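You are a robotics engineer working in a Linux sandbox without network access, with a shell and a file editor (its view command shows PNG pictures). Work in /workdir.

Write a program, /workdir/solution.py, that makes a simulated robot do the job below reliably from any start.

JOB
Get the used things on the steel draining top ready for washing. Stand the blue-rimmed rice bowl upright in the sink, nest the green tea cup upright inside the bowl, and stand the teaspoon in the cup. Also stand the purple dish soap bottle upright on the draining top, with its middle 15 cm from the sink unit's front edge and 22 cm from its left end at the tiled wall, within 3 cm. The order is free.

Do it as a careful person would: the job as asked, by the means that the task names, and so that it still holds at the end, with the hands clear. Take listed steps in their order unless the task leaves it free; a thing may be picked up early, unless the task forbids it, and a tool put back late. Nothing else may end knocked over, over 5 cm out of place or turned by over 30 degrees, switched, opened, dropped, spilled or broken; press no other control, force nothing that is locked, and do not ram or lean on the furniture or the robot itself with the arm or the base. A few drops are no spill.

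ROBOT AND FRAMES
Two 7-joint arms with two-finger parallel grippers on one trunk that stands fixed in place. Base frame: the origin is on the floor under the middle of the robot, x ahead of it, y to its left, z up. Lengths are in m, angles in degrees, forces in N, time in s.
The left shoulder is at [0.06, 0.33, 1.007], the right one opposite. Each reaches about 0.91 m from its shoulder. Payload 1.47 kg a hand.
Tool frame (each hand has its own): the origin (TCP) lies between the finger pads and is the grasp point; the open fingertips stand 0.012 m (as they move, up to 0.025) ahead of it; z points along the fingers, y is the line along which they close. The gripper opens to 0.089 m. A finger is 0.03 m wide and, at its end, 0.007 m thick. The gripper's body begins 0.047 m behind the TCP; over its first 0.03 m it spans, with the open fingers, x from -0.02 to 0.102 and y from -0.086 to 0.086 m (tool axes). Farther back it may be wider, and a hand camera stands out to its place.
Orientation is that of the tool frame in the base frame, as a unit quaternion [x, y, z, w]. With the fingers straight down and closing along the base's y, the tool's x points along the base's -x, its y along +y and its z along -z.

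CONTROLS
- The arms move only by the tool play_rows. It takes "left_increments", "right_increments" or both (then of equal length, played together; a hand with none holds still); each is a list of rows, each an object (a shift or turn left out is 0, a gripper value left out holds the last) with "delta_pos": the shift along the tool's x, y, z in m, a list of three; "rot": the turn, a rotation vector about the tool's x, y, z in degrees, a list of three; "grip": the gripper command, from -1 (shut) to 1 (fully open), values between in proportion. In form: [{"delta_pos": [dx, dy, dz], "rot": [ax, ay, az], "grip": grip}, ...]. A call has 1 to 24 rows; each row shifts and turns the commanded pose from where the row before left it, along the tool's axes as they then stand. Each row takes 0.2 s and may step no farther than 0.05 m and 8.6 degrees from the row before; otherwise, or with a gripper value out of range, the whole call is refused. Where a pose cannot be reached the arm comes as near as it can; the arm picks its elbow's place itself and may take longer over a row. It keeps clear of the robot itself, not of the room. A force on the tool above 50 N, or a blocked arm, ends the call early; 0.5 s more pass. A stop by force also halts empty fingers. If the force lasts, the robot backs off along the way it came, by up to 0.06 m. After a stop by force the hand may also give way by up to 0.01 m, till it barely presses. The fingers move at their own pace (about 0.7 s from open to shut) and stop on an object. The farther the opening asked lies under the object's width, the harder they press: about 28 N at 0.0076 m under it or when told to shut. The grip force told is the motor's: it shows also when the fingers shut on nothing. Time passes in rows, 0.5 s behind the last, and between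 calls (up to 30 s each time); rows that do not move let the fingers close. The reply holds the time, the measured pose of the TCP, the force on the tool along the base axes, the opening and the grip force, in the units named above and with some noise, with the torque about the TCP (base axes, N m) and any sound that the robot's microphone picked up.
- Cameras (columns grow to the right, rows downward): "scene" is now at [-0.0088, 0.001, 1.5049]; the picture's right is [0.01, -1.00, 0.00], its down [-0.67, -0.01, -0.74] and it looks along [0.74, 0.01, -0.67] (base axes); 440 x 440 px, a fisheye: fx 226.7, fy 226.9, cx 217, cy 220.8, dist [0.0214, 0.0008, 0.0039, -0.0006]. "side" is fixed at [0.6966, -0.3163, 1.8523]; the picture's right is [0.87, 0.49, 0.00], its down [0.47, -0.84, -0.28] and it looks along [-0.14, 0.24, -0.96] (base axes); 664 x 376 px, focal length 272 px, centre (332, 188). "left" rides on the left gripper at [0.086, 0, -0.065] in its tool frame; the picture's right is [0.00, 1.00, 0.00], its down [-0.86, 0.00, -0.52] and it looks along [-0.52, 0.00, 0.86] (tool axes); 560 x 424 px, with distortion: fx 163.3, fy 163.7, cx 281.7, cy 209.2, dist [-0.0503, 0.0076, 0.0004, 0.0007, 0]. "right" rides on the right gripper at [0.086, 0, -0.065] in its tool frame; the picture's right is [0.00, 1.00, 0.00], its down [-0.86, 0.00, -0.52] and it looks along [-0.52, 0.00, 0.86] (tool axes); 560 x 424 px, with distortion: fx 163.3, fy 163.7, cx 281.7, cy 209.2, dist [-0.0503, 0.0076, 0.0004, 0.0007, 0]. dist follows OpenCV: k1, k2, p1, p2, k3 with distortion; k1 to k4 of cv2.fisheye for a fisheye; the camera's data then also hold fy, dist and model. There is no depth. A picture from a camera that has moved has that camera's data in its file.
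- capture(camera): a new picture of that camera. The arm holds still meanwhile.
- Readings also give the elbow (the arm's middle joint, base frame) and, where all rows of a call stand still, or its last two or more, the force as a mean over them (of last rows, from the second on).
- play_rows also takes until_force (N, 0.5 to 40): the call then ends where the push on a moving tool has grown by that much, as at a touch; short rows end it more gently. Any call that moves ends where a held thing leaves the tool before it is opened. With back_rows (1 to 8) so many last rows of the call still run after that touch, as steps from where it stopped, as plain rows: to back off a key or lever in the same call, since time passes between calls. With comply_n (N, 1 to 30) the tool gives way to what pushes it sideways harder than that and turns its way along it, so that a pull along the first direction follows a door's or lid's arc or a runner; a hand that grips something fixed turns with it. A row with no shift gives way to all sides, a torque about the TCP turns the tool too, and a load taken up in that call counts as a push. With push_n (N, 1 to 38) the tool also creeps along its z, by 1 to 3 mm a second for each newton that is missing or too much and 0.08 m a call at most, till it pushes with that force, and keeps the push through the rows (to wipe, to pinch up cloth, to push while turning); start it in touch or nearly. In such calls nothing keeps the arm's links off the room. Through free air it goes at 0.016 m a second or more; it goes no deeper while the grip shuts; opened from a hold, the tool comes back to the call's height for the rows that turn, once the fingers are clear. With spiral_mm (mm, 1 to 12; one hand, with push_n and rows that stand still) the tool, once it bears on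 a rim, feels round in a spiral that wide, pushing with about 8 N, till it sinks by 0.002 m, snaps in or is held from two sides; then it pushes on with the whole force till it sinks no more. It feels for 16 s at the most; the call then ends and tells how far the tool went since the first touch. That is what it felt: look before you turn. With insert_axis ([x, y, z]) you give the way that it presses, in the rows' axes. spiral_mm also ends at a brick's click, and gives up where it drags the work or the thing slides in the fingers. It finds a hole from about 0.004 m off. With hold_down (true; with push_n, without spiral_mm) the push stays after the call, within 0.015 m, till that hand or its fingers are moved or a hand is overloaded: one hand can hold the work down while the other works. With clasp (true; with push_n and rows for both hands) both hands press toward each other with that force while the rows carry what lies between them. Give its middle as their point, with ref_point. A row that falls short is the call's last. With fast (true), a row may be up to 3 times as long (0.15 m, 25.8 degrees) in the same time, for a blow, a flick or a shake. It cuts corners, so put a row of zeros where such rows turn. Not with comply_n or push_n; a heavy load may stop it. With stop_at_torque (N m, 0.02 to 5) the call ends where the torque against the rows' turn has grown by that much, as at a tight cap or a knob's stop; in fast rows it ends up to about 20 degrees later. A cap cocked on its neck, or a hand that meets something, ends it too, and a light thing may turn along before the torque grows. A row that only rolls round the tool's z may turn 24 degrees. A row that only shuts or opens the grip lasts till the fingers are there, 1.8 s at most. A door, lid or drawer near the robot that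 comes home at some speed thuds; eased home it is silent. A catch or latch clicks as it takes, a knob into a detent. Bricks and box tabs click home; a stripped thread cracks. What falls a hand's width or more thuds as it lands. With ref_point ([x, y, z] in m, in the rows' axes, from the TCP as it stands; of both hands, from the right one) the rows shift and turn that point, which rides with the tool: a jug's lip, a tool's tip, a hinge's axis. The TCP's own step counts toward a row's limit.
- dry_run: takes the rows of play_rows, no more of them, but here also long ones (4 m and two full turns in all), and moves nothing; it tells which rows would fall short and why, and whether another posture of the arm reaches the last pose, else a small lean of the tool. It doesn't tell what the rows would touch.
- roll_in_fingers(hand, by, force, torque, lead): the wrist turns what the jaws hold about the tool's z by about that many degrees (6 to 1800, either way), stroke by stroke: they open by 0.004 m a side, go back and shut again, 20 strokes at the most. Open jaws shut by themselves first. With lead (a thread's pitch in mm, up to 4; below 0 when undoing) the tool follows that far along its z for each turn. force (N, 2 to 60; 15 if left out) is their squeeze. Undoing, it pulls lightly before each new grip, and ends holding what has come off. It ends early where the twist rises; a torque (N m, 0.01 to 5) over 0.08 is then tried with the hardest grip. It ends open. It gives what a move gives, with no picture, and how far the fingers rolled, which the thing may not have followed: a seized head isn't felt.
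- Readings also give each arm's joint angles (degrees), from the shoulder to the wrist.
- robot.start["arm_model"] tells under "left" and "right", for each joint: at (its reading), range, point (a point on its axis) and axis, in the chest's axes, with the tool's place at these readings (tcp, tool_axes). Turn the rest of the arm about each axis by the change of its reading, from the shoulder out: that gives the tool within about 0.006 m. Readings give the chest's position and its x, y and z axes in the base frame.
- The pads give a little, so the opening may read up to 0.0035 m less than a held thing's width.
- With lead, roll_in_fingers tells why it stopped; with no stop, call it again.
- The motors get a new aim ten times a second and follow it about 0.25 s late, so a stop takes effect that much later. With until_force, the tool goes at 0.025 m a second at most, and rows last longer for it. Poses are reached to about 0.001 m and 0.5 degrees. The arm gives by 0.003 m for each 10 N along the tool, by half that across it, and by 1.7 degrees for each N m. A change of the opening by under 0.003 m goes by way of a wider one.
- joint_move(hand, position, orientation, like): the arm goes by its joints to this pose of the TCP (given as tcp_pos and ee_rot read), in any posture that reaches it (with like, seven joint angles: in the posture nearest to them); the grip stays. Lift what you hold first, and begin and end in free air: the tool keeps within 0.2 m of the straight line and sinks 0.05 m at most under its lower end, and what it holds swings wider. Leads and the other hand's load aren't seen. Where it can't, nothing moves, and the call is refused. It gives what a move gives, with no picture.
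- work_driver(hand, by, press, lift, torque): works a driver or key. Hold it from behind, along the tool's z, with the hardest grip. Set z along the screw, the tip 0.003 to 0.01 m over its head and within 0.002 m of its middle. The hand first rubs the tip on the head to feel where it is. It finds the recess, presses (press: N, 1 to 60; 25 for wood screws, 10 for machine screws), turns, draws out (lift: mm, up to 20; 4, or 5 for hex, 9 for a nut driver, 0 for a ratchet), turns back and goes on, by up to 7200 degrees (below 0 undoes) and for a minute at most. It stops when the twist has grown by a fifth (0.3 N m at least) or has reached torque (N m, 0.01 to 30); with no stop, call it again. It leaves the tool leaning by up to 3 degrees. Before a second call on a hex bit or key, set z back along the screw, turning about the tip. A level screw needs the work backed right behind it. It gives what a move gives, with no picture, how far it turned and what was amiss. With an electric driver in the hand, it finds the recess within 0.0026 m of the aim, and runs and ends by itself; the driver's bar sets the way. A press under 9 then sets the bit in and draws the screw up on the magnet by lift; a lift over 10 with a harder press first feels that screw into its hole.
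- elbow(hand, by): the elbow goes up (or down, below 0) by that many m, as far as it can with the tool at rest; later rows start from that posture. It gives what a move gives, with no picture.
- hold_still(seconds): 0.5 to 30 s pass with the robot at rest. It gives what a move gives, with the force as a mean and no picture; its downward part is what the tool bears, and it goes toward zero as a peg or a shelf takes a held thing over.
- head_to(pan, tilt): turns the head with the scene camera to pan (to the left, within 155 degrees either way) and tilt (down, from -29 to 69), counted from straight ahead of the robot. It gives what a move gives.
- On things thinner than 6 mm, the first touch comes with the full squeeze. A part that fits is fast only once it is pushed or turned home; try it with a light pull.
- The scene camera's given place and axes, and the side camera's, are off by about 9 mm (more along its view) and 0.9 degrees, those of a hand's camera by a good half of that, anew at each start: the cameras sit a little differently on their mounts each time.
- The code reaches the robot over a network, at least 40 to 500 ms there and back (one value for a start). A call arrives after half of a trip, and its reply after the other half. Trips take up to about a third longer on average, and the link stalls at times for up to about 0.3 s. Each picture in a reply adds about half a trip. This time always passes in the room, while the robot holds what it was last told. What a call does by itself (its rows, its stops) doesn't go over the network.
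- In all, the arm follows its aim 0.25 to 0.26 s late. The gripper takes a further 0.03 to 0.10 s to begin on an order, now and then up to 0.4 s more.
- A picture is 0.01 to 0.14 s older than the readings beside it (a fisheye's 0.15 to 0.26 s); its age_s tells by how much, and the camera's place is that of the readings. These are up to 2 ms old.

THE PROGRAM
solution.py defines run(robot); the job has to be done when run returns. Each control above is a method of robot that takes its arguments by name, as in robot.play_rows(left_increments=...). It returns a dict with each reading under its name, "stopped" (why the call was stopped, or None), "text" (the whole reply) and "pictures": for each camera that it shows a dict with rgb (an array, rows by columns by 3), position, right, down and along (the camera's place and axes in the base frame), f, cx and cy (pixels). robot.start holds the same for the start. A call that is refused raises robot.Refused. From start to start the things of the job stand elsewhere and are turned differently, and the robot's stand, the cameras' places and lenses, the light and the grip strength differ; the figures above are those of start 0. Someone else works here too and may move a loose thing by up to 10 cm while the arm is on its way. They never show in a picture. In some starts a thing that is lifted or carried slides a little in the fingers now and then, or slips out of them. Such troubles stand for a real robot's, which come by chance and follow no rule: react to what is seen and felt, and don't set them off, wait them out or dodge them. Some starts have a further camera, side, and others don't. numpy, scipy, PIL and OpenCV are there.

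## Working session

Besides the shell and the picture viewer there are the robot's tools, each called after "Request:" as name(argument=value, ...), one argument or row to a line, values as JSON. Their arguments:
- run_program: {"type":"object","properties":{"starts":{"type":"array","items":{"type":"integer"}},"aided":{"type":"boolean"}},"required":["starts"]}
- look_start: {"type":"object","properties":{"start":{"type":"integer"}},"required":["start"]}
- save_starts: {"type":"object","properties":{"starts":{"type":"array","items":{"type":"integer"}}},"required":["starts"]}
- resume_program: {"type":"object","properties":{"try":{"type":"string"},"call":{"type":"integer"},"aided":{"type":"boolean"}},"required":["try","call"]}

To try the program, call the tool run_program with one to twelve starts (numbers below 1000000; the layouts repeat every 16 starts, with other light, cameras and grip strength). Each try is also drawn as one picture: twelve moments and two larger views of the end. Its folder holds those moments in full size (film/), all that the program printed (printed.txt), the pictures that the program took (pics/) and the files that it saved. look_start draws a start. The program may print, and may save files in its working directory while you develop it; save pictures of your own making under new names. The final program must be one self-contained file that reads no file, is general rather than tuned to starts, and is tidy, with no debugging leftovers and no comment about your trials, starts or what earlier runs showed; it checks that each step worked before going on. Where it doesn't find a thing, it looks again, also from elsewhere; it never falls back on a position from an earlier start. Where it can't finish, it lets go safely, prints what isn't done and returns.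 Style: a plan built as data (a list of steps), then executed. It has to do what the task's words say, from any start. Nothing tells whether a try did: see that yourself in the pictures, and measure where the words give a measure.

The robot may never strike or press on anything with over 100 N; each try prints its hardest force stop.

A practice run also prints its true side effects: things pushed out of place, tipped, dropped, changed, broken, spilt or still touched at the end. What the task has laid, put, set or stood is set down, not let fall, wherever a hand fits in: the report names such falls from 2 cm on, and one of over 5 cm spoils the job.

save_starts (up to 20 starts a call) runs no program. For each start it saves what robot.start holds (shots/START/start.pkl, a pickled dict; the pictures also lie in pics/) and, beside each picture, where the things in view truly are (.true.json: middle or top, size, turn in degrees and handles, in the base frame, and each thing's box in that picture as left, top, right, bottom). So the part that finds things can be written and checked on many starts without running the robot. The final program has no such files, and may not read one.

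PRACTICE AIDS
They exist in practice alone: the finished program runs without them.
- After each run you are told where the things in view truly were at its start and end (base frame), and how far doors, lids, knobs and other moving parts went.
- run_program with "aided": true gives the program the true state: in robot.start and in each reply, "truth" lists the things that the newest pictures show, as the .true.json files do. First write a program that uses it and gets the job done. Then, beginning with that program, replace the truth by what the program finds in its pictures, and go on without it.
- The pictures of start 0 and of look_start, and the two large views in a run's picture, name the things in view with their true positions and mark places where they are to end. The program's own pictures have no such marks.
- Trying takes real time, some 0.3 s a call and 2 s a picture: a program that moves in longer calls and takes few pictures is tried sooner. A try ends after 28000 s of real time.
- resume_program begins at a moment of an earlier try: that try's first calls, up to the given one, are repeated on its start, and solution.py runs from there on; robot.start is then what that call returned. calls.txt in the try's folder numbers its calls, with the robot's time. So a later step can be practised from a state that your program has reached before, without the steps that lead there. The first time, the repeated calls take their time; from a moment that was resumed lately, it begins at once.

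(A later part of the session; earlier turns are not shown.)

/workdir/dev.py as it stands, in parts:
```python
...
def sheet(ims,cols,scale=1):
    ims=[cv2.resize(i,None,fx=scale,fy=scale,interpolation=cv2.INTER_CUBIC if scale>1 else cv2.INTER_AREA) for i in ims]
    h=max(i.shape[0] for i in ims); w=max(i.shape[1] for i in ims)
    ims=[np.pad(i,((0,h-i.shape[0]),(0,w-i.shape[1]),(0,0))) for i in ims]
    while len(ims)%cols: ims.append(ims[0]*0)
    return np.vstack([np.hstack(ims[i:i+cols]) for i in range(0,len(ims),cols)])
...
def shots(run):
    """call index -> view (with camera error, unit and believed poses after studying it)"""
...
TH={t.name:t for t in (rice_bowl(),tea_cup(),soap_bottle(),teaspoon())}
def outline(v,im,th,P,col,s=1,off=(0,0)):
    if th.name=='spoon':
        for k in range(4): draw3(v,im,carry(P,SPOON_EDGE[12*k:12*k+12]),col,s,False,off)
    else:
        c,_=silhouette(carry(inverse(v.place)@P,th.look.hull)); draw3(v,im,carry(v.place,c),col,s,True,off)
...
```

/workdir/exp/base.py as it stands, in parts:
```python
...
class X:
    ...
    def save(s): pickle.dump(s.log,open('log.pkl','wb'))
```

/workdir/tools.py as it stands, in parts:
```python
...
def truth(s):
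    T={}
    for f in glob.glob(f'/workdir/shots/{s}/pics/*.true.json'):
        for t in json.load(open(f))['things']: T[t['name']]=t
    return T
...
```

```bash
cd /workdir && cat src/60_world.py && sed -n '/^\[176/,/^\[213/p' runs/012_start42/dbg.txt | cut -c1-260; ls runs/012_start42
```

```text
# ---------------------------------------------------------------- what is known of the scene

GOOD_MATCH, FAIR_MATCH, POOR_MATCH = 0.8, 0.5, 0.4      # share of a coloured outline that a picture bears out
SURE_SPOON, FAIR_SPOON = 0.8, 0.55      # scores of a spoon found anywhere, and of one where it was before
SURE_HANDLE, FAIR_HANDLE = 0.55, 0.4    # the same of a spoon that stands in the cup
CLOSE_LOOK, WIDE_LOOK = 0.22, 0.3       # distances of the camera
SHARP = 0.007                           # doubt of a place that has been seen from close by
PRESS = 0.003                           # how far a planned touch may overlap


class World:
    """The robot's readings, the sink unit and the things, kept up to date by looking."""

    def __init__(self, robot):
        self.robot, self.readings = robot, dict(robot.start)
        self.random = np.random.default_rng(0)
        self.things = {thing.name: thing for thing in (rice_bowl(), tea_cup(), soap_bottle(), teaspoon())}
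        self.bowl, self.cup, self.bottle, self.spoon = self.things.values()
        self.arms = {name: Arm(self, name) for name in ("left", "right")}
        self.unit, self.surveyed = None, False
        self.just_seen = set()
        for arm in self.arms.values():
            self.view_from(arm, robot.start["pictures"][arm.name])

    def call(self, control, **arguments):
        try:
            reply = getattr(self.robot, control)(**arguments)
        except self.robot.Refused as refusal:
            raise Refusal(f"{control} was refused: {refusal}") from None
        self.readings.update(reply)
        self.just_seen.clear()
        return reply

    def other_arm(self, arm):
        return next(other for other in self.arms.values() if other is not arm)

    def resting(self):
        """The things whose place is known and that no hand holds."""
        held = [arm.held for arm in self.arms.values()]
        return [thing for thing in self.things.values() if thing.pose is not None and thing not in held]

    def on_unit(self, points):
        return carry(inverse(self.unit), points)

    def slack(self, centres, radii, margins, bearing):
        """Clearance of spheres from the room and the things, beyond their margins."""
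        local = self.on_unit(centres)
        gaps = {thing.name: thing.distance(centres) for thing in self.resting() if thing is not bearing.carried}
        gaps[SURFACE] = surface_distance(local)
        nearest = fitting_distance(local)
        if not self.surveyed:
            nearest = np.minimum(nearest - 0.02, box_distance(local, (0, -1, 0), (1, 1, TOP + 0.19)))
        for name, gap in gaps.items():
            if name in bearing.touching:
                gap[(margins <= FINGER_MARGIN) & (gap > radii - PRESS)] = np.inf
            nearest = np.minimum(nearest, gap)
        return nearest - radii - margins

    def room_for(self, thing, places):
        """The thing's least clearance, at each of these poses, from all but the surface that it rests on."""
        return self.slack(carry(places, thing.spheres[:, :3]), *thing.spheres[:, 3:].T,
                          Bearing(0, NO_LOAD, thing, [SURFACE])).min(-1)

    def level_under(self, thing, point):
        """The height of what would bear the thing at this point; NaN off the unit."""
        x, y, _ = self.on_unit(point)
        bowl = self.bowl
        if thing is not bowl and bowl in self.resting() and tilt_of(bowl.pose) < 20:
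            if np.linalg.norm((point - bowl.centre)[:2]) < 0.035:
                return bowl.pose[2, 3] + BOWL_FLOOR
        if inside_sink(np.array([x, y, TOP])) > 0:
            return SINK_FLOOR
        return TOP if 0 < x < 0.5 and RIGHT_END < y < LEFT_END else np.nan

    def picture(self, arm):
        """A new view from the hand; the first ones with it empty also show how its camera sits."""
        self.call("hold_still", seconds=0.5)
        return self.view_from(arm, self.call("capture", camera=arm.name)["pictures"][arm.name])

    @staticmethod
    def view_from(arm, picture):
        view = View(picture, arm)
        if arm.reading("opening") > OPEN - 0.003 and len(arm.empty_views) < 3:
            arm.empty_views.append(view)
            arm.camera_error = camera_error(arm.empty_views)
        return view

    def study(self, view, wanted=None):
        """Note where the view shows the things; tells whether the wanted one was among them."""
        seen = []
        for thing in self.things.values():
            if all(arm.held is not thing for arm in self.arms.values()):
                locate = self.locate_spoon if thing is self.spoon else self.locate_coloured
                found = locate(view, thing, thing is wanted)
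                if found is not None:
                    self.note_place(view, thing, found, thing is wanted)
                    seen.append(thing)
        return wanted in seen

    def note_place(self, view, thing, found, wanted):
        """Take a sighting over, unless it only blurs what a closer one has shown."""
        sight = view.place[:3, 3] - carry(found, thing.middle)
        doubt = 0.02 * np.linalg.norm(sight) / np.sqrt(max(unit(sight)[2], 0.2))
        moved = thing.pose is None or thing.stray(found) > 1.3 * doubt + 0.002
        if doubt < 1.3 * thing.doubt or thing.pose is None or (moved and (wanted or doubt < SHARP)):
            thing.pose, thing.doubt = found, doubt
        if doubt < SHARP:
            self.just_seen.add(thing)

    def levels(self):
        """For the top and the sink's floor: the corner of a grid over it, and the cells where a thing may rest."""
        cells = np.dstack([*np.indices((290, 540)) * PITCH, np.zeros((290, 540))]) + [-0.04, -0.54, 0]
        within = box_distance(cells, (0.005, RIGHT_END, 0), (0.48, LEFT_END, 0)) <= 0
        yield self.unit @ shift(cells[0, 0] + TOP * UP), within & (inside_sink(cells + TOP * UP) < 0.01)
        yield self.unit @ shift(cells[0, 0] + SINK_FLOOR * UP), inside_sink(cells + SINK_FLOOR * UP) > 0

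    def settled(self, thing, place):
        """The pose in which the thing would come to rest from there."""
        rest = thing.rest_near(place)
        middle, level = carry(place, thing.middle), self.level_under(thing, carry(place, thing.middle))
        turned = place[:3, :3] @ rest[:3, :3].T
        resting = turn(UP, heading_of(turned[:2, 0] + [turned[1, 1], -turned[0, 1]])) @ rest
        return shift([*(middle - carry(resting, thing.middle))[:2], TOP if np.isnan(level) else level]) @ resting

    def locate_coloured(self, view, thing, wanted):
        """The thing's pose as the view shows it, or None."""
        fits = []
        for start, needed in self.guesses(view, thing, wanted):
            found, match = fit_outline(view, thing, self.settled(thing, start), [0.05, 0.05, 0, 0, 0, 40])
            if match >= needed and abs(thing.lowest(found) - self.level_under(thing, carry(found, thing.middle))) < 0.015:
                fits.append((found, match))
                if match >= GOOD_MATCH:
                    break
        found = max(fits, key=lambda fit: fit[1], default=(None, 0))[0]
        return cap_foremost(view, found) if fits and thing is self.bottle and tilt_of(found) > 45 else found

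    def guesses(self, view, thing, wanted):
        """Poses in which the view might show the thing, likely ones first, and the match that each needs."""
        if thing.pose is not None:
            yield thing.pose, POOR_MATCH
        needed = FAIR_MATCH if wanted or thing.pose is None else GOOD_MATCH
        rests = thing.rests if wanted else thing.rests[:1]
        if thing is not self.bottle:
            rests = rests[1:]
            for corner, free in self.levels():
                yield from ((start, needed) for start in standing_dishes(view, thing, corner, free))
        for rest, ray, level in itertools.product(rests, patch_middles(view, thing.look.colour), (TOP, SINK_FLOOR)):
            middle = view.meets_level(ray, level + 0.8 * carry(rest, thing.middle)[2])
            if self.level_under(thing, middle) == level:
                for resting in turn(UP, np.arange(0, 360 if tilt_of(rest) else 180, 45)) @ rest:
                    yield shift(middle - carry(resting, thing.middle)) @ resting, needed + 0.2 * (tilt_of(rest) > 0)

    def locate_spoon(self, view, spoon, wanted):
        """The spoon's pose as the view shows it, standing in the cup or lying somewhere, or None."""
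        lay = spoon.pose is not None and tilt_of(spoon.pose) < 30
        if self.cup in self.just_seen and self.cup.pose[2, 3] < TOP - 0.1:
            near = spoon.pose is not None and np.linalg.norm((spoon.centre - self.cup.centre)[:2]) < 0.07
            found, score = standing_spoon(view, self.cup.pose)
            if (near and score > FAIR_HANDLE) or (spoon.pose is None and score > SURE_HANDLE):
                return found
        solids = [carry(thing.pose, thing.spheres[:, :3]) for thing in self.resting() if thing is not spoon]
        bare = copy.copy(view).hide(solids + [carry(self.unit, circle(LID_RADIUS, 0.005) + LID)])

        def refined(start):
            return climb(lambda poses: spoon_score(bare, poses), start, [0.001, 0.001, 0, 0, 0, 1.5], 2)

        fits = []
        if lay:
            near = around(self.settled(spoon, spoon.pose), [0.002, 0.002, 0, 0, 0, 3], [4, 4, 0, 0, 0, 2])
            found, score = refined(best_of(lambda poses: spoon_score(bare, poses), near)[0])
            if score > SURE_SPOON:
                return found
            fits += [(found, score)] * int(wanted and score > FAIR_SPOON)
        if wanted or spoon.pose is None:
            for corner, free in self.levels():
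                fits += [fit for fit in map(refined, lying_spoons(bare, corner, free)) if fit[1] > SURE_SPOON]
        return max(fits, key=lambda fit: fit[1], default=(None, 0))[0]

    def bears_out(self, view, thing):
        """Whether as much of the thing as the view shows lies where the thing was last seen."""
        if thing is self.spoon:
            near = around(thing.pose, [0.001, 0.001, 0, 0, 0, 1.5], [2, 3, 0, 0, 0, 1])
            return mean_shown(spoon_edges(view, near), 20).max() > FAIR_SPOON
        return outline_matches(view, thing, thing.pose, 4)[1] > POOR_MATCH

    def check_hold(self, arm):
        """Make sure that the hand still holds its thing, and see how that sits in the fingers now."""
        thing, view = arm.held, self.picture(arm)
        if not arm.grip.holds(arm.reading("opening")):
            raise Trouble(f"the {thing.name} has slipped out of the fingers")
        start = view.tool @ arm.in_hand
        found, match = spoon_in_fingers(view, start) if thing is self.spoon else coloured_in_fingers(view, thing, start)
        if match > FAIR_MATCH:
            arm.in_hand = inverse(view.tool) @ found
        thing.pose, thing.doubt = arm.tool @ arm.in_hand, np.inf
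        self.study(view.hide([carry(view.tool @ arm.in_hand, thing.spheres[:, :3])]))
        return match

    def look_at(self, arm, point, distance, shun=(), thing=None):
        """Take the hand's camera where it has a clear view of the point, not near the places to shun."""
        heading, lean, far = combinations(range(0, 360, 30), (-35, -15, 5, 20, 35, 55), (distance, 1.25 * distance))
        tools = tool_attitude(heading, lean)
        sight = (tools @ CAMERA_MOUNT @ turn(AHEAD, 8))[:, :3, 2]
        eyes = point - far[:, None] * sight
        tools = shift(eyes - (tools @ CAMERA_MOUNT)[:, :3, 3]) @ tools
        lines = point - np.linspace(0.05, distance, 12)[:, None] * sight[:, None]
        blocked = self.slack(lines, 0.015, 0, Bearing(0, carried=thing)).min(1) < 0
        costs = 2.0 * blocked + 0.8 * (1 + sight[:, 2]) + 2 * (far - distance)
        for place in shun:
            costs += 2 * np.exp(-(np.linalg.norm(eyes - place, axis=1) / (0.5 * distance)) ** 2)
        arm.go_to_one_of(tools, costs, "a viewpoint")
        return self.picture(arm)

    def find(self, arm, thing):
        """Look at the thing from close by; where it isn't seen, look again from elsewhere."""
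        spots = carry(self.unit, [(0.2, 0.3, TOP), (0.22, -0.1, 0.68), (0.3, -0.35, TOP)])
        spots, shun = list(spots[::-1] if arm.name == "right" else spots) * 2, []
        while thing not in self.just_seen:
            if thing.pose is not None:
                view = self.look_at(arm, thing.centre, CLOSE_LOOK, shun, thing)
            elif spots:
                view = self.look_at(arm, spots.pop(0), WIDE_LOOK, shun)
            else:
                break
            shun.append(view.place[:3, 3])
            if not self.study(view, thing) and len(shun) > 2:
                thing.pose = None
            if len(shun) > 11:
                break
        if thing not in self.just_seen:
            raise Trouble(f"the {thing.name} is nowhere to be seen")
[176  385.5] feel True left [0.3, 0.1, -17.4] [0.4, -0.5, -2.2]
[176  385.5]    touch True 0.0094
[177  387.3] width [0.0666, 0.078] -> 0.078 0.0 [-0.2, -1.0, -0.6]
[178  389.0] set_down ok None
[183  398.3] study bottle True 1.4s
[183  398.3]       bottle [0.4919, 0.2528, 0.8] h114 t0 d4.7 err [-1.1, -1.2, 0.5] true yaw -69.0 tilt 0
[183  398.3] plan_pick left bottle 6.1s ('grip 0.10 all 1.37 w 0.040', '[0.4948, 0.2464, 0.9351] h-65 t135', [4.0, 34.0, 38.0, 78.0, -40.0, 116.0, -26.0])
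[184  407.8] width [0.06] -> 0.0597 0.0 [-0.4, 0.7, 0.2]
[188  414.1] study bottle True 0.4s
[188  414.1]       bottle [0.4923, 0.2575, 0.8] h99 t0 d6.0 err [-0.7, 3.5, 0.5] true yaw -69.0 tilt 0
[190  422.2] feel False left [0.0, 0.2, 0.1] [0.4, 0.1, -0.8]
[193  426.1] width [0.044, 0.0] -> 0.0402 28.2 [-0.4, 0.8, 2.1]
[193  426.1] pick_up ok None
[196  428.9] study None False 0.2s
[196  428.9]       bottle [0.4937, 0.2471, 0.8283] h100 t0 dinf err [0.6, -8.0, 16.8] true yaw -80.0 tilt 0
[196  428.9] hold bottle 1.00 open 0.0402 in grip [10.4, -0.4, -16.1] [-0.0, 0.2, -1.0]
[201  436.2] study None False 0.3s
[201  436.2]       bottle [0.4978, 0.267, 0.8505] h100 t3 dinf err [0.4, -6.8, 19.8] true yaw -81.0 tilt 0
[201  436.2] hold bottle 0.96 open 0.0402 in grip [7.7, -0.5, -19.5] [-0.3, -3.1, -1.6]
[203  441.8] feel True left [0.5, -0.2, -6.5] [-0.4, 0.6, -2.4]
[203  441.8] set_down TROUBLE Trouble the bottle met something above its place
[206  444.6] study None False 0.3s
[206  444.6]       bottle [0.498, 0.2727, 0.8307] h99 t2 dinf err [0.1, -8.6, 17.1] true yaw -81.0 tilt 3
[206  444.6] hold bottle 0.99 open 0.0402 in grip [9.2, -0.6, -16.8] [-0.1, -0.9, -1.8]
[211  452.1] study None False 0.2s
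[211  452.1]       bottle [0.4996, 0.2667, 0.8528] h98 t3 dinf err [0.4, -7.2, 19.2] true yaw -82.0 tilt 1
[211  452.1] hold bottle 0.96 open 0.0402 in grip [7.2, -0.2, -18.8] [-0.2, -3.6, -0.7]
[213  457.8] feel True left [-0.1, -0.2, -5.8] [-0.1, -0.4, -2.2]
calls.txt
dbg.txt
film
film.png
log.pkl
marks.pkl
pics
printed.txt
solution.py
```

```bash
cd /workdir && cat dev.py exp/rec.py | head -220; cat src/25_things.py
```

```text
import sys,glob,pickle,json,time
import numpy as np
np.set_printoptions(precision=4,suppress=True,linewidth=200)
for f in sorted(glob.glob('/workdir/src/*.py')): exec(compile(open(f).read(),f,'exec'))
from tools import start,truth,save,project as proj0
def rdir(run): a,b=str(run).split('_') if '_' in str(run) else (run,'*'); return glob.glob(f'/workdir/runs/{int(a):03d}_start{b}')[0]
def load(run): return pickle.load(open(rdir(run)+'/log.pkl','rb'))
def captures(L):
    st=dict(L[0][2]); out=[]
    for i,(n,k,o) in enumerate(L[1:],1):
        if n=='capture': out.append(dict(i=i,cam=k['camera'],pic=o['pictures'][k['camera']],st=dict(st),truth=o.get('truth')))
        elif n!='dry_run': st.update(o)
    return out
def sheet(ims,cols,scale=1):
    ims=[cv2.resize(i,None,fx=scale,fy=scale,interpolation=cv2.INTER_CUBIC if scale>1 else cv2.INTER_AREA) for i in ims]
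    h=max(i.shape[0] for i in ims); w=max(i.shape[1] for i in ims)
    ims=[np.pad(i,((0,h-i.shape[0]),(0,w-i.shape[1]),(0,0))) for i in ims]
    while len(ims)%cols: ims.append(ims[0]*0)
    return np.vstack([np.hstack(ims[i:i+cols]) for i in range(0,len(ims),cols)])
class FA:
    def __init__(s,n): s.name=n; s.camera_error=np.eye(4)
    def reading(s,w): return s.st[f'{s.name}_{w}']
    tool=Arm.tool
def views_of(run,cal=None):
    C=captures(load(run)); A={n:FA(n) for n in ('left','right')}; V=[]
    if cal:
        for n,e in pickle.load(open(cal,'rb')).items(): A[n].camera_error=e
    for c in C:
        a=A.get(c['cam'])
        if c['cam']=='side': continue
        if a: a.st=c['st']
        V.append(View(c['pic'],a)); V[-1].rgb=c['pic']['rgb']; V[-1].c=c
    return V
def draw3(v,im,P,col,s=1,closed=False,off=(0,0)):
    P=np.asarray(P,float)
    if closed: P=np.vstack([P,P[:1]])
    P=np.vstack([np.linspace(a,b,12 if len(P)<12 else 2) for a,b in zip(P,P[1:])])
    p=v.project(P); ok=((p>-30)&(p<v.size+30)).all(1); p=np.rint((p-off+.5)*s-.5).astype(int)
    for a,b,o,q in zip(p,p[1:],ok,ok[1:]):
        if o and q: cv2.line(im,tuple(map(int,a)),tuple(map(int,b)),col,1,cv2.LINE_AA)
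def draw_box(v,im,lo,hi,U,col,s=1):
    c=carry(U,combinations(*zip(lo,hi)).T)
    for a in range(8):
        for b in (1,2,4):
            if not a&b: draw3(v,im,c[[a,a|b]],col,s)
def draw_cyl(v,im,a,b,r,U,col,s=1):
    a,b=carry(U,[a,b]); z=unit(b-a); x=unit(np.cross(z,(a+b)/2-v.place[:3,3])); R=np.transpose([x,np.cross(z,x),z])
    for e in (a,b): draw3(v,im,circle(r,0,24)@R.T+e,col,s,True)
    for sg in (-1,1): draw3(v,im,[a+sg*r*x,b+sg*r*x],col,s)
def triangulate(V,obs):
    A=[];b=[]
    for k,u,w in obs:
        P=V[k].place; d=P[:3,:3]@V[k].rays([[u,w]])[0]; M=np.eye(3)-np.outer(d,d); A.append(M); b.append(M@P[:3,3])
    x=np.linalg.lstsq(np.vstack(A),np.concatenate(b),rcond=None)[0]
    return x,np.abs(np.vstack(A)@x-np.concatenate(b)).max()
def marks(run): return pickle.load(open(rdir(run)+'/marks.pkl','rb'))
def shots(run):
    """call index -> view (with camera error, unit and believed poses after studying it)"""
    M={m[0]:m for m in marks(run)}; out={}; last=M[min(M)]
    for v in views_of(run):
        i=v.c['i']; m=M.get(i) or M[min(k for k in M if k>=i)]
        if v.arm:
            a=FA(v.arm.name); a.camera_error=m[3][a.name]; a.st=v.c['st']; v.arm=a
        v.unit,v.poses=m[1],m[2]; t=v.c['truth'] or []
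        v.truth={x['name']:x for x in (t['things'] if isinstance(t,dict) else t)}; out[i]=v
    return out
TH={t.name:t for t in (rice_bowl(),tea_cup(),soap_bottle(),teaspoon())}
def outline(v,im,th,P,col,s=1,off=(0,0)):
    if th.name=='spoon':
        for k in range(4): draw3(v,im,carry(P,SPOON_EDGE[12*k:12*k+12]),col,s,False,off)
    else:
        c,_=silhouette(carry(inverse(v.place)@P,th.look.hull)); draw3(v,im,carry(v.place,c),col,s,True,off)
def crop(v,centre,half=70,s=3,poses=None,gain=1.3):
    p=np.rint(v.project(np.asarray(centre,float))).astype(int); p=np.clip(p,half,v.size-half); o=p-half
    im=cv2.resize(np.clip(v.rgb[o[1]:o[1]+2*half,o[0]:o[0]+2*half]*gain,0,255).astype(np.uint8),None,fx=s,fy=s,interpolation=cv2.INTER_CUBIC)
    for n,P in (poses or {}).items():
        if P is not None: outline(v,im,TH[n],P,(255,255,0),s,o)
    cv2.putText(im,str(v.c['i']),(4,16),0,.55,(255,80,80),2)
    return im


import pickle as _pickle, traceback as _tb, time as _time
_F=open('dbg.txt','w'); _S={}
_NAMES={'bowl':'used rice bowl','cup':'tea cup','spoon':'teaspoon','bottle':'dish soap bottle'}
def dbg(*a):
    r=_S.get('r'); print('[%3d %6.1f]'%(len(r.log)-1,r.t),*a,file=_F,flush=True)
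def _r(v,n=4): return np.round(np.asarray(v,float),n).tolist()
def _pd(T): return '%s h%d t%d'%(_r(T[:3,3]),heading_of(T[:3,0]),round(tilt_of(T)))
class _Rec:
    def __init__(s,r): s._r=r; s.log=[('start',{},r.start)]; s.start=r.start; s.Refused=r.Refused; s.t=0; s.truth={}; s.marks=[]
    def __getattr__(s,n):
        f=getattr(s._r,n)
        def g(**k):
            try: o=f(**k)
            except s.Refused as e: dbg('REFUSED',n,e); raise
            s.log.append((n,k,o)); s.t=o.get('t',s.t)
            if n=='capture':
                tr=o.get('truth') or []
                s.truth={t['name']:t for t in (tr['things'] if isinstance(tr,dict) else tr)}
            if o.get('stopped') and 'by as much' not in o['stopped']: dbg('  stopped:',o['stopped'][:160])
            for l in o['text'].split('\n'):
                if any(w in l for w in ('leant','sound','heard','thud','left the','slid')): dbg('  !!',l[:160])
            return o
        return g
def _tr(th):
    t=_S['r'].truth.get(_NAMES[th.name])
    if not t or th.pose is None: return ''
    mid={'bowl':.0305,'cup':.039,'bottle':.0945,'spoon':.003}[th.name]
    return 'err %s true yaw %s tilt %s'%(_r(1000*(carry(th.pose,[0,0,mid])-t['centre']),1),t['yaw'],t['tilt'])
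def _wrap(owner,name,after):
    f=owner[name] if isinstance(owner,dict) else getattr(owner,name)
    def g(*a,**k):
        t=_time.process_time()
        try: o=f(*a,**k)
        except Trouble as e: dbg(name,'TROUBLE',type(e).__name__,e); raise
        after(o,_time.process_time()-t,*a,**k); return o
    if isinstance(owner,dict): owner[name]=g
    else: setattr(owner,name,g)
def _a_study(o,t,w,v,wanted=None):
    _S['r'].marks.append((len(_S['r'].log)-1,w.unit,{n:(None if x.pose is None else x.pose.copy()) for n,x in w.things.items()},{n:a.camera_error for n,a in w.arms.items()}))
    _S['w']=w
    dbg('study',wanted and wanted.name,o,'%.1fs'%t)
    for n,x in w.things.items():
        if x.pose is not None and x.pose is not _S.get(n): dbg('     ',n,_pd(x.pose),'d%.1f'%(1000*x.doubt),_tr(x))
        _S[n]=x.pose
_wrap(World,'study',_a_study)
_wrap(World,'check_hold',lambda o,t,w,a: dbg('hold',a.held.name,'%.2f'%o,'open',a.reading('opening'),'in grip',_r(1000*difference(inverse(a.grip.in_hand),inverse(a.in_hand))[0],1),_r(np.degrees(difference(inverse(a.grip.in_hand),inverse(a.in_hand))[1]),1)))
_wrap(Arm,'set_width',lambda o,t,a,*w: dbg('width',_r(w),'->',o,a.reading('grasp_force'),a.reading('contact_force')))
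_wrap(Arm,'feel',lambda o,t,a,T,**k: dbg('feel',o,'left',_r(1000*difference(a.tool,T)[0],1),a.reading('contact_force')))
_G=globals()
_wrap(_G,'plan_pick',lambda o,t,a,th,P: dbg('plan_pick',a.name,th.name,'%.1fs'%t,o and ('grip %.2f all %.2f w %.3f'%(o[0].cost,o.cost,o[0].width),_pd(th.pose@o[0].tool),_r(np.degrees(o[1]),0))))
_wrap(_G,'find_unit',lambda o,t,*a: dbg('unit',_pd(o[0]),'yaw %.2f'%heading_of(o[0][:3,0]),'%.2f %.1fs'%(o[1],t)))
_wrap(_G,'carry_out',lambda o,t,w,st: dbg('=====',st.aim,o))
for _n in ('pick_up','set_down','draw_out'): _wrap(_G,_n,lambda o,t,*a,_n=_n: dbg(_n,'ok',o))
_f0=World.view_from
def _vf(arm,pic):
    v=_f0(arm,pic); w=arm.world
    _S['r'].marks.append((len(_S['r'].log)-1,w.unit,{n:(None if x.pose is None else x.pose.copy()) for n,x in w.things.items()},{n:a.camera_error for n,a in w.arms.items()})); return v
World.view_from=staticmethod(_vf)
_run=run
def run(robot):
    r=_S['r']=_Rec(robot)
    try: _run(r)
    except BaseException: dbg(_tb.format_exc()); raise
    finally:
        dbg('END'); _pickle.dump(r.log,open('log.pkl','wb')); _pickle.dump(r.marks,open('marks.pkl','wb'))
# ---------------------------------------------------------------- the things of the job
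# A thing's frame has its origin under its middle and z up as it normally stands or lies.

FINGER_MARGIN = 0.003       # room to keep round the fingers and what they hold

# How a coloured thing shows: the points that its outline runs round, the weights of red, green and
# blue that bring its colour out, and how that colour runs from inside the outline to outside it.
Look = namedtuple("Look", "hull colour profile")
RIM, EDGE = (-0.6, 1, -0.4), (1, 0, -1)


class Thing:
    """What a thing looks like, what room it takes, how it can rest, and where it was last seen."""

    def __init__(self, name, parts, balls, rests, look=None, axis=UP):
        self.name, self.parts, self.rests, self.look = name, parts, rests, look
        self.spheres = np.array([(*centre, radius, FINGER_MARGIN) for ring, radius in balls for centre in ring])
        self.middle = (self.spheres[:, :3].min(0) + self.spheres[:, :3].max(0)) / 2
        self.ends = self.middle + np.outer((-0.5, 0.5), axis) * np.ptp(self.spheres[:, :3] @ axis)
        self.pose, self.doubt = None, np.inf

    @property
    def centre(self):
        return carry(self.pose, self.middle)

    @property
    def lies_flat(self):
        return np.ptp(carry(self.pose, self.ends)[:, 2]) < 0.02

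    def stray(self, place):
        """How far its ends would lie, at that pose, from where they were last seen."""
        return np.linalg.norm(carry(place, self.ends) - carry(self.pose, self.ends), axis=1).max()

    def rest_near(self, place):
        """The way of resting that is most like that pose."""
        return max(self.rests, key=lambda rest: rest[2, :3] @ place[2, :3])

    def distance(self, points):
        local = carry(inverse(self.pose), points)
        return np.min([measure(local, *sizes) for measure, *sizes in self.parts], axis=0)

    def lowest(self, places):
        """Height of its lowest point at each of these poses."""
        return (carry(places, self.spheres[:, :3])[..., 2] - self.spheres[:, 3]).min(-1)

    def carried(self, in_hand):
        """Its spheres in the tool frame."""
        return np.column_stack([carry(in_hand, self.spheres[:, :3]), self.spheres[:, 3:]])


def dish(name, colour, outside, floor, lying):
    """An open round dish from its outer profile of radii and heights."""
    wall = np.vstack([(0, floor - 0.002), (outside[1][0] - 0.004, floor - 0.002), np.subtract(outside[2:], (0.002, 0))])
    balls = [(circle(radius - 0.004, max(height - 0.003, 0.005), 12), 0.004) for radius, height in outside[::2]]
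    rim = circle(wall[-1, 0], wall[-1, 1] - 0.0005)
    return Thing(name, [(shell_distance, wall, 0.002)], balls, [np.eye(4), lying], Look(rim, colour, RIM))


BOWL_FLOOR, CUP_FLOOR = 0.008, 0.008
BOWL_RIM, CUP_RIM = (0.0578, 0.06), (0.0328, 0.078)
BODY_HEIGHT, BOTTLE_HALF, CAP_RADIUS, SPOUT_RADIUS = 0.148, (0.029, 0.02), 0.013, 0.0055
SPOON_TIP, SCOOP_MIDDLE = np.array([0.066, 0, 0.007]), 0.0455


def rice_bowl():
    outside = [(0.023, 0.005), (0.0374, 0.018), (0.0435, 0.03), (0.051, 0.045), BOWL_RIM]
    return dish("bowl", (-5, 0, 5), outside, BOWL_FLOOR, shift(0.061 * UP) @ turn(AHEAD, 180))


def tea_cup():
    outside = [(0.0246, 0.004), (0.0268, 0.012), (0.030, 0.04), (0.0315, 0.058), CUP_RIM]
    return dish("cup", (-6, 12, -6), outside, CUP_FLOOR, shift(0.027 * UP) @ turn(AHEAD, 85.5))


def soap_bottle():
    x, y = BOTTLE_HALF
    parts = [(box_distance, (-x, -y, 0), (x, y, 0.15)), (cylinder_distance, 0.15 * UP, 0.17 * UP, CAP_RADIUS),
             (cylinder_distance, 0.17 * UP, 0.189 * UP, SPOUT_RADIUS)]
    balls = [(corners_of((-0.022, 0.022), (-0.013, 0.013), np.linspace(0.008, 0.143, 6)), 0.007),
             (np.outer((0.011, 0.16, 0.18), UP), 0.011)]
    hull = np.vstack([rounded(circle(radius, height, 16), (0.0212, 0.0114))
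                      for radius, height in ((0.002, 0), (0.005, 0.004), (0.005, 0.143), (0.002, BODY_HEIGHT))])
    rests = [np.eye(4), shift(y * UP) @ turn(AHEAD, 90), shift(x * UP) @ turn(LEFT, 90)]
    return Thing("bottle", parts, balls, rests, Look(hull, (2, -4, 2), EDGE))


def teaspoon():
    parts = [(box_distance, (-0.063, -0.005, 0), (-0.01, 0.005, 0.004)),
             (box_distance, (-0.01, -0.003, 0), (0.024, 0.003, 0.007)),
             (box_distance, (0.024, -0.013, 0), (0.066, 0.013, 0.008))]
    balls = [(np.linspace((-0.06, 0, 0.004), (0.02, 0, 0.005), 9), 0.003),
             ([(0.045, -0.009, 0.005), (0.045, 0.009, 0.005), (0.056, -0.005, 0.005), (0.056, 0.005, 0.005),
               (0.033, 0, 0.005), (0.062, 0, 0.005)], 0.003)]
    return Thing("spoon", parts, balls, [np.eye(4)], axis=AHEAD)
```

```bash
cd /workdir && cat src/45_finding.py | sed -n 1,291p
```

```text
# ---------------------------------------------------------------- finding by edges

PITCH = 0.002           # of the grids on which a level is searched
LEAST_TINT = 0.3        # how strong a colour must be to count


def best_of(score, poses):
    """The pose that scores highest, and its score."""
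    scores = np.concatenate([score(poses[first:first + 2000]) for first in range(0, len(poses), 2000)])
    return poses[np.argmax(scores)], scores.max()


def around(start, steps, reach=1):
    """A grid of poses about the start: steps along and about its axes, so many to either side."""
    reach = np.broadcast_to(reach, 6) * (np.asarray(steps) > 0)
    return start @ nudge(combinations(*[np.arange(-n, n + 1) for n in reach]).T * steps)


def climb(score, start, steps, rounds=3):
    """Improve a pose in ever smaller steps; tells it and its score."""
    for k in range(3 * rounds):
        start, value = best_of(score, around(start, np.divide(steps, 2 ** (k // 3))))
    return start, value


def flattened(view, layer, corner, shape, height):
    """A layer of the picture as it lies on a level grid."""
    return view.read(layer, carry(corner, np.dstack([*np.indices(shape) * PITCH, np.full(shape, height)])))


def summits(scores, most):
    """Rows and columns of the highest peaks."""
    cells = np.argwhere((scores == ndimage.maximum_filter(scores, 7)) & (scores > 0))
    return cells[np.argsort(-scores[tuple(cells.T)])[:most]]


def contrast(view, layer, poses, high, low, full):
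    """For each pose, how much higher a layer is at some of its points than at their partners: -1 to 1."""
    gap = view.read(layer, carry(poses, high)) - view.read(layer, carry(poses, low))
    return np.nan_to_num(np.tanh(gap / full)).mean(-1)


# A fingertip's outline from its pad's front middle: both ends of an edge, and the way out across it.
FINGER_EDGES = [
    ((.015, .0075, -.036), (.015, .0074, -.019), (0, 1, 0)), ((.015, .0066, -.014), (.015, .0067, -.003), (0, 1, 0)),
    ((.014, .0055, -.0013), (.014, .002, -.0013), (0, 0, 1)), ((.011, 0, -.001), (-.013, 0, -.001), (0, -1, 0)),
    ((-.015, -.0001, -.004), (-.015, -.0003, -.034), (0, -1, 0)),
]


def camera_error(views):
    """How a hand's camera sits off its mount, from where its pictures show the dark fingertips."""
    edge = np.vstack([np.linspace(start, end, 6) for start, end, _ in FINGER_EDGES])
    out = np.repeat([way for _, _, way in FINGER_EDGES], 6, axis=0)

    def score(errors, gap):
        total = 0
        for view in views:
            tip = edge + [0, view.opening / 2, fingertip_reach(view.opening)]
            tools = view.place @ inverse(CAMERA_MOUNT @ errors)
            grey = np.exp(view.brightness)
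            outer, inner = (view.sample(grey, view.project(carry(tools, np.vstack([side, side * [1, -1, 1]]))))
                            for side in (tip + gap * out, tip - gap * out))
            total += np.nan_to_num(np.tanh((outer - inner) / 40)).mean(-1)
        return total / len(views)

    rough, _ = best_of(lambda errors: score(errors, 0.002), around(np.eye(4), [0.002] * 3 + [0] * 3, 8))
    return climb(lambda errors: score(errors, 0.0008), rough, [0.0008] * 3 + [0, 0, 0.4])[0]


def unit_score(views, poses, gap):
    """How well the pictures show the warm-tinted sink and sealing strips, the dark drain and the front edge there."""
    inner, outer = (rounded(circle(0.111 + side, TOP, 40), (0.0956, 0.189)) + [*SINK_MIDDLE, 0] for side in (-gap, gap))
    strips = corners_of(np.linspace(0.03, 0.3, 8), (LEFT_END + 0.001, RIGHT_END + 0.001), [TOP])
    beside = strips - np.sign(strips) * (0.005 + gap) * LEFT
    floor, drain = (circle(DRAIN_RADIUS + side, 0, 20) + DRAIN for side in (gap, -gap))
    edge, before = (corners_of([side], np.linspace(-0.45, 0.45, 24), [TOP]) for side in (gap, -gap))
    features = [(0.35, "warmth", inner, outer, 0.06), (0.15, "warmth", strips, beside, 0.08),
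                (0.25, "brightness", floor, drain, 0.5), (0.25, "brightness", edge, before, 0.4)]
    return sum(weight * contrast(view, getattr(view, layer), poses, *feature)
               for weight, layer, *feature in features for view in views) / len(views)


def find_unit(views, near=None):
    """The sink unit's pose and how sure that is."""
    if near is None:
        grid = around(shift(0.35 * AHEAD), [0.02, 0.02, 0, 0, 0, 3], [11, 6, 0, 0, 0, 3])
        near, _ = best_of(lambda poses: unit_score(views, poses, 0.016), grid)
    grid = around(near, [0.005, 0.005, 0, 0, 0, 1], [6, 5, 0, 0, 0, 3])
    near, _ = best_of(lambda poses: unit_score(views, poses, 0.007), grid)
    return climb(lambda poses: unit_score(views, poses, 0.005), near, [0.002, 0.002, 0, 0, 0, 0.4], 2)


def spoon_outline():
    """Points round the spoon and their outward normals, in five parts: sides of handle and scoop, and ends."""
    def scoop(angle):
        return np.column_stack([SCOOP_MIDDLE + 0.021 * np.cos(angle), 0.014 * np.sin(angle), 0.0075 + 0 * angle,
                                unit(np.column_stack([2 * np.cos(angle), 3 * np.sin(angle), 0 * angle]))])

    handle = np.linspace((-0.06, 0.005, 0.0014, *LEFT), (0.017, 0.0024, 0.0056, *LEFT), 12)
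    end = np.linspace((-0.0635, -0.003, 0.001, *-AHEAD), (-0.0635, 0.003, 0.001, *-AHEAD), 4)
    sides = [part * np.tile([1, side, 1], 2) for part in (handle, scoop(np.linspace(0.7, 2.55, 12))) for side in (1, -1)]
    return np.hsplit(np.vstack(sides + [scoop(np.linspace(-0.55, 0.55, 8)), end]), 2)


SPOON_EDGE, SPOON_OUT = spoon_outline()


def edge_agreement(view, layer, points, outward, along):
    """How clearly a layer falls outward across an edge at these points: -1 to 1, NaN where hidden."""
    pixels = view.project(points)
    tangent = unit(view.project(points + 0.001 * along) - pixels + 1e-9)
    normal = tangent[..., ::-1] * [1, -1]
    normal *= np.sign(((view.project(points + 0.001 * outward) - pixels) * normal).sum(-1, keepdims=True))
    gap = 0.8 + 0.0007 * view.focal / np.linalg.norm(points - view.place[:3, 3], axis=-1, keepdims=True)
    fall, drift = (view.sample(layer, pixels - gap * way) - view.sample(layer, pixels + gap * way)
                   for way in (normal, tangent))
    clearness = np.maximum(fall ** 2 - drift ** 2, 0) / (fall ** 2 + drift ** 2 + 0.05 ** 2)
    return np.where(view.shows(pixels), np.sign(fall) * clearness, np.nan)


def spoon_edges(view, poses):
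    """For each pose and point of the spoon's outline, how clear an edge the picture shows there: 0 to 1."""
    outward = SPOON_OUT @ np.swapaxes(poses[:, :3, :3], 1, 2)
    along = np.cross(poses[:, None, :3, 2], outward)
    agreement = edge_agreement(view, view.detail, carry(poses, SPOON_EDGE), outward, along)
    return np.maximum(agreement, -0.5 * agreement)


def mean_shown(values, least):
    """The mean of what is not hidden; with fewer than the least number of values, the missing count as 0."""
    return np.nansum(values, -1) / np.maximum(np.isfinite(values).sum(-1), least)


def spoon_score(view, poses):
    """For each pose, how well the picture shows every part of the spoon there: 0 to 1."""
    parts = mean_shown(spoon_edges(view, poses).reshape(len(poses), 5, -1), 8)
    return np.maximum(parts, 0.02).prod(-1) ** 0.2


def spoon_in_fingers(view, start):
    """The held spoon's pose, which may have slid or swung from the start, and how well the picture shows it."""
    pads = view.tool @ shift((fingertip_reach(view.opening) - 0.004) * UP)

    def score(frames):
        distance, angle = apart(pads, frames)
        return mean_shown(spoon_edges(view, frames @ inverse(pads) @ start), 30) - 5 * distance - angle / 150

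    rough, _ = best_of(score, around(pads, [0.002, 0.0015, 0.002, 0, 2, 0], [6, 1, 4, 0, 14, 0]))
    found, value = climb(score, rough, [0.001, 0.001, 0.001, 1, 1, 1], 2)
    return found @ inverse(pads) @ start, value


def standing_spoon(view, cup):
    """The spoon's likeliest pose leaning in the cup, by its pale handle, and how well the picture shows that."""
    turned, out, aside, width = combinations(range(0, 360, 3), np.arange(-4, 3) * 0.004, (-0.008, 0, 0.008), (1, 0.5))
    tips = np.column_stack([out, aside, 0 * out + CUP_FLOOR])
    down = unit(tips - [CUP_RIM[0] - 0.005, 0, CUP_RIM[1]])
    side = unit(np.cross(UP, down))
    poses = cup @ turn(UP, turned) @ pose(np.stack([down, side, np.cross(down, side)], -1), tips) @ shift(-SPOON_TIP)
    handle = carry(poses, SPOON_EDGE[:9] * [1, 0, 1])
    along = poses[:, None, :3, 0]
    across = np.cross(along, unit(handle - view.place[:3, 3]))
    paleness = view.brightness - 3 * np.abs(view.warmth)
    sides = [edge_agreement(view, paleness, handle + way * width[:, None, None] * SPOON_EDGE[:9, 1:2], way, along)
             for way in (unit(across), -unit(across))]
    scores = np.nan_to_num(np.minimum(*sides)).mean(-1) * (np.linalg.norm(across[:, 4], axis=-1) > 0.25)
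    return poses[np.argmax(scores)], scores.max()


def lying_spoons(view, corner, free):
    """Likely poses of the spoon lying on a level: free marks the cells of a grid where it may."""
    flat = flattened(view, view.detail, corner, free.shape, 0.005)
    slope = np.nan_to_num(np.gradient(flat, axis=0) + 1j * np.gradient(flat, axis=1))
    slope /= np.hypot(np.abs(slope), 0.03)
    layers = np.float32([slope.real, slope.imag, (slope ** 2).real, (slope ** 2).imag])
    half, yaws, scores = int(0.07 / PITCH), np.arange(0, 360, 6), []
    for frame in turn(UP, yaws):
        rows, columns = np.rint(carry(frame, SPOON_EDGE)[:, :2] / PITCH).astype(int).T + half
        out = carry(frame, SPOON_OUT) @ [1, 1j, 0]
        kernels = np.zeros((4, 2 * half + 1, 2 * half + 1), np.float32)
        kernels[:, rows, columns] = -out.real / 2, -out.imag / 2, (out ** 2).real, (out ** 2).imag
        scores.append(sum(cv2.filter2D(layer, -1, kernel) for layer, kernel in zip(layers, kernels)) * free)
    yaw = yaws[np.argmax(scores, axis=0)]
    return [corner @ shift([row * PITCH, column * PITCH, 0]) @ turn(UP, yaw[row, column])
            for row, column in summits(np.max(scores, axis=0), 8)]


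# ---------------------------------------------------------------- finding by colour

def silhouette(points):
    """Corner rays of the cone from the origin round the points, and the outward normal before each."""
    rays = unit(points)
    middle = unit(rays.mean(0))
    right = unit(np.cross(middle, [0.3, 0.9, 0.1]))
    flat = rays @ np.transpose([right, np.cross(middle, right)]) / np.maximum(rays @ middle, 0.02)[:, None]
    corners = rays[cv2.convexHull(flat.astype(np.float32), returnPoints=False)[:, 0]]
    normals = unit(np.cross(corners, np.roll(corners, 1, 0)) + 1e-15)
    return corners, normals * -np.sign(normals @ middle)[:, None]


def outline_matches(view, thing, place, reach):
    """Rays to the thing's real outline within reach (pixels) of where it would run there, and the share so met."""
    hull = carry(inverse(view.place) @ place, thing.look.hull)
    corners, normals = silhouette(hull)
    before = np.roll(corners, 1, 0)
    lengths = np.linalg.norm(corners - before, axis=1)
    marks = np.linspace(0, lengths.sum(), 80, endpoint=False)
    side = np.searchsorted(np.cumsum(lengths), marks, side="right")
    share = (np.cumsum(lengths)[side] - marks) / lengths[side]
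    rays = unit(corners[side] + (before - corners)[side] * share[:, None])
    millimetre = 0.001 * view.focal / np.linalg.norm(hull.mean(0))
    gap, reach = int(4 + 3 * millimetre), int(2 * (reach + 0.7 * millimetre))
    steps = np.arange(-reach - 2 * gap, reach + 2 * gap + 1)
    probes = rays[:, None] + normals[side, None] * steps[:, None] / (2 * view.focal)
    values = view.read(view.coloured(thing.look.colour), carry(view.place, probes))
    values = ndimage.convolve1d(values, np.hanning(gap // 2 * 2 + 1) / (gap // 2), axis=1)
    response = sum(weight * np.roll(values, k * gap, 1) for k, weight in zip((1, 0, -1), thing.look.profile))
    peaks = (response > np.maximum(np.roll(response, 1, 1), np.roll(response, -1, 1))) & (response > LEAST_TINT)
    merit = np.where(peaks & (np.abs(steps) <= reach), response * (1 - 0.4 * np.abs(steps) / reach), 0)
    met = np.flatnonzero(merit.max(1) > 0)
    shown = np.isfinite(response[:, len(steps) // 2]).sum()
    return unit(probes[met, merit.argmax(1)[met]]), min(len(met) / max(shown, 32), 1)


def fit_outline(view, thing, start, freedom, pivot=None, gates=(12, 5, 2.5)):
    """Fit the thing to its coloured outline; tells its pose and the share of the outline that matches.

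    freedom is how far it may well lie off along and about the axes of pivot (the base's, at its middle).
    """
    pivot = shift(carry(start, thing.middle)) if pivot is None else pivot
    spread = np.diag(freedom)[np.asarray(freedom) > 0]
    values, to_camera, in_pivot = np.zeros(len(spread)), inverse(view.place), inverse(pivot) @ start

    def placed(values):
        return pivot @ nudge(values @ spread) @ in_pivot

    def misfit(values, rays):
        normals = silhouette(carry(to_camera @ placed(values), thing.look.hull))[1]
        return np.concatenate([(rays @ normals.T).max(1) * view.focal, values])

    for gate in gates:
        rays, _ = outline_matches(view, thing, placed(values), gate)
        if len(rays) < 12:
            return start, 0.0
        values = least_squares(misfit, values + 1e-3, args=(rays,), loss="soft_l1", f_scale=gate / 6,
                               diff_step=1e-3, max_nfev=10).x
    return placed(values), outline_matches(view, thing, placed(values), 1)[1]


def coloured_in_fingers(view, thing, start):
    """The held thing's pose, which may have slid or swung from the start, and how well the picture shows it."""
    fits = []
    for slide, swing in itertools.product((0, 0.012), (0, -15, 15)):
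        guess = view.tool @ shift(slide * UP) @ turn(LEFT, swing) @ inverse(view.tool) @ start
        found, match = fit_outline(view, thing, guess, [0.008, 0.002, 0.008, 3, 10, 6], view.tool)
        fits.append((found, match - np.arccos(min(found[:3, 2] @ start[:3, 2], 1)) / 4))
        if fits[-1][1] > 0.85:
            break
    return max(fits, key=lambda fit: fit[1])


def standing_dishes(view, dish, corner, free):
    """Likely poses of the dish upright on a level: free marks the cells of a grid where it may stand."""
    radius, _, height = dish.look.hull[0]
    flat = np.tanh(np.nan_to_num(flattened(view, view.coloured(dish.look.colour), corner, free.shape, height)))
    half = int(radius / PITCH) + 5
    off_rim = np.hypot(*(np.indices((2 * half + 1,) * 2) - half)) - radius / PITCH
    kernel = (1 - (off_rim / 1.5) ** 2) * np.exp(-(off_rim / 1.5) ** 2 / 2)
    scores = cv2.filter2D(flat, -1, kernel) * free
    return [corner @ shift([row * PITCH, column * PITCH, 0]) for row, column in summits(scores, 2)]


def cap_foremost(view, bottle):
    """A lying bottle's pose or that end for end, whichever has its cap where the picture shows one."""
    poses = np.array([bottle, bottle @ shift(BODY_HEIGHT * UP) @ turn(bottle[2, :3], 180)])
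    heights = np.linspace(0.153, 0.186, 12)
    cap, along = carry(poses, np.outer(heights, UP)), poses[:, None, :3, 2]
    across = unit(np.cross(along, cap - view.place[:3, 3]))
    radii = np.where(heights < 0.17, CAP_RADIUS, SPOUT_RADIUS)[:, None]
    edges = np.hstack([edge_agreement(view, view.detail, cap + way * radii, way, along) for way in (across, -across)])
    return poses[np.argmax(np.nan_to_num(np.maximum(edges, -0.5 * edges), nan=0.15).mean(-1))]


def patch_middles(view, colour):
    """Rays to the middles of the largest patches of a colour."""
    mask = cv2.morphologyEx(np.uint8(view.coloured(colour) > 2 * LEAST_TINT), cv2.MORPH_CLOSE, np.ones((7, 7)))
    _, _, sizes, middles = cv2.connectedComponentsWithStats(mask * (view.hidden == 0))
    return [view.rays(middles[k])[0] for k in 1 + np.argsort(-sizes[1:, -1])[:2] if sizes[k, -1] > 60]
```

```bash
cd /workdir && cat > /tmp/e1.py <<'E'
from dev import *
S=shots('12_42')
print(sorted(S))
ims=[]
for i in (163,170,174,183,188,192,196,201):
    if i not in S: continue
    v=S[i]; im=cv2.resize(np.clip(v.rgb*1.2,0,255).astype(np.uint8),None,fx=1,fy=1)
    P=v.poses['bottle']
    outline(v,im,TH['bottle'],P,(255,255,0))
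    t=v.truth.get('dish soap bottle')
    if t: print(i,t['centre'],t['yaw'],t['tilt'])
    cv2.putText(im,str(i),(4,16),0,.55,(255,80,80),2)
    ims.append(im)
save('t',sheet(ims,3))
E
python /tmp/e1.py 2>&1 | tail -20 || true; cd /workdir; PYTHONPATH=/workdir python /tmp/e1.py
```

```text
[4, 10, 13, 16, 20, 24, 28, 35, 39, 46, 49, 53, 57, 61, 67, 71, 78, 82, 87, 94, 97, 103, 107, 114, 118, 125, 131, 135, 142, 145, 151, 155, 159, 163, 170, 174, 183, 188, 192, 196, 201, 206, 211, 216, 221, 226, 231, 236, 241, 246, 251, 256, 261, 266, 271, 276, 281, 286, 291, 296, 301, 306, 311, 316, 321, 326, 331, 336, 341, 346, 351, 356, 361, 366, 371, 376, 381, 386, 391, 396, 401, 406, 411]
163 [0.755, -0.473, 0.905] -166.0 0
170 [0.498, 0.268, 0.926] -60.0 6
174 [0.498, 0.27, 0.9] -60.0 6
183 [0.493, 0.254, 0.894] -69.0 0
188 [0.493, 0.254, 0.894] -69.0 0
192 [0.493, 0.254, 0.894] -69.0 0
196 [0.493, 0.255, 0.906] -80.0 0
201 [0.497, 0.279, 0.925] -81.0 0Traceback (most recent call last):
  File "/tmp/e1.py", line 1, in <module>
    from dev import *
  File "/workdir/dev.py", line 4, in <module>
    for f in sorted(glob.glob('/workdir/src/*.py')): exec(compile(open(f).read(),f,'exec'))
                                                     ~~~~^^^^^^^^^^^^^^^^^^^^^^^^^^^^^^^^^^
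  File "/workdir/src/10_geometry.py", line 9, in <module>
    import cv2
ModuleNotFoundError: No module named 'cv2'
```

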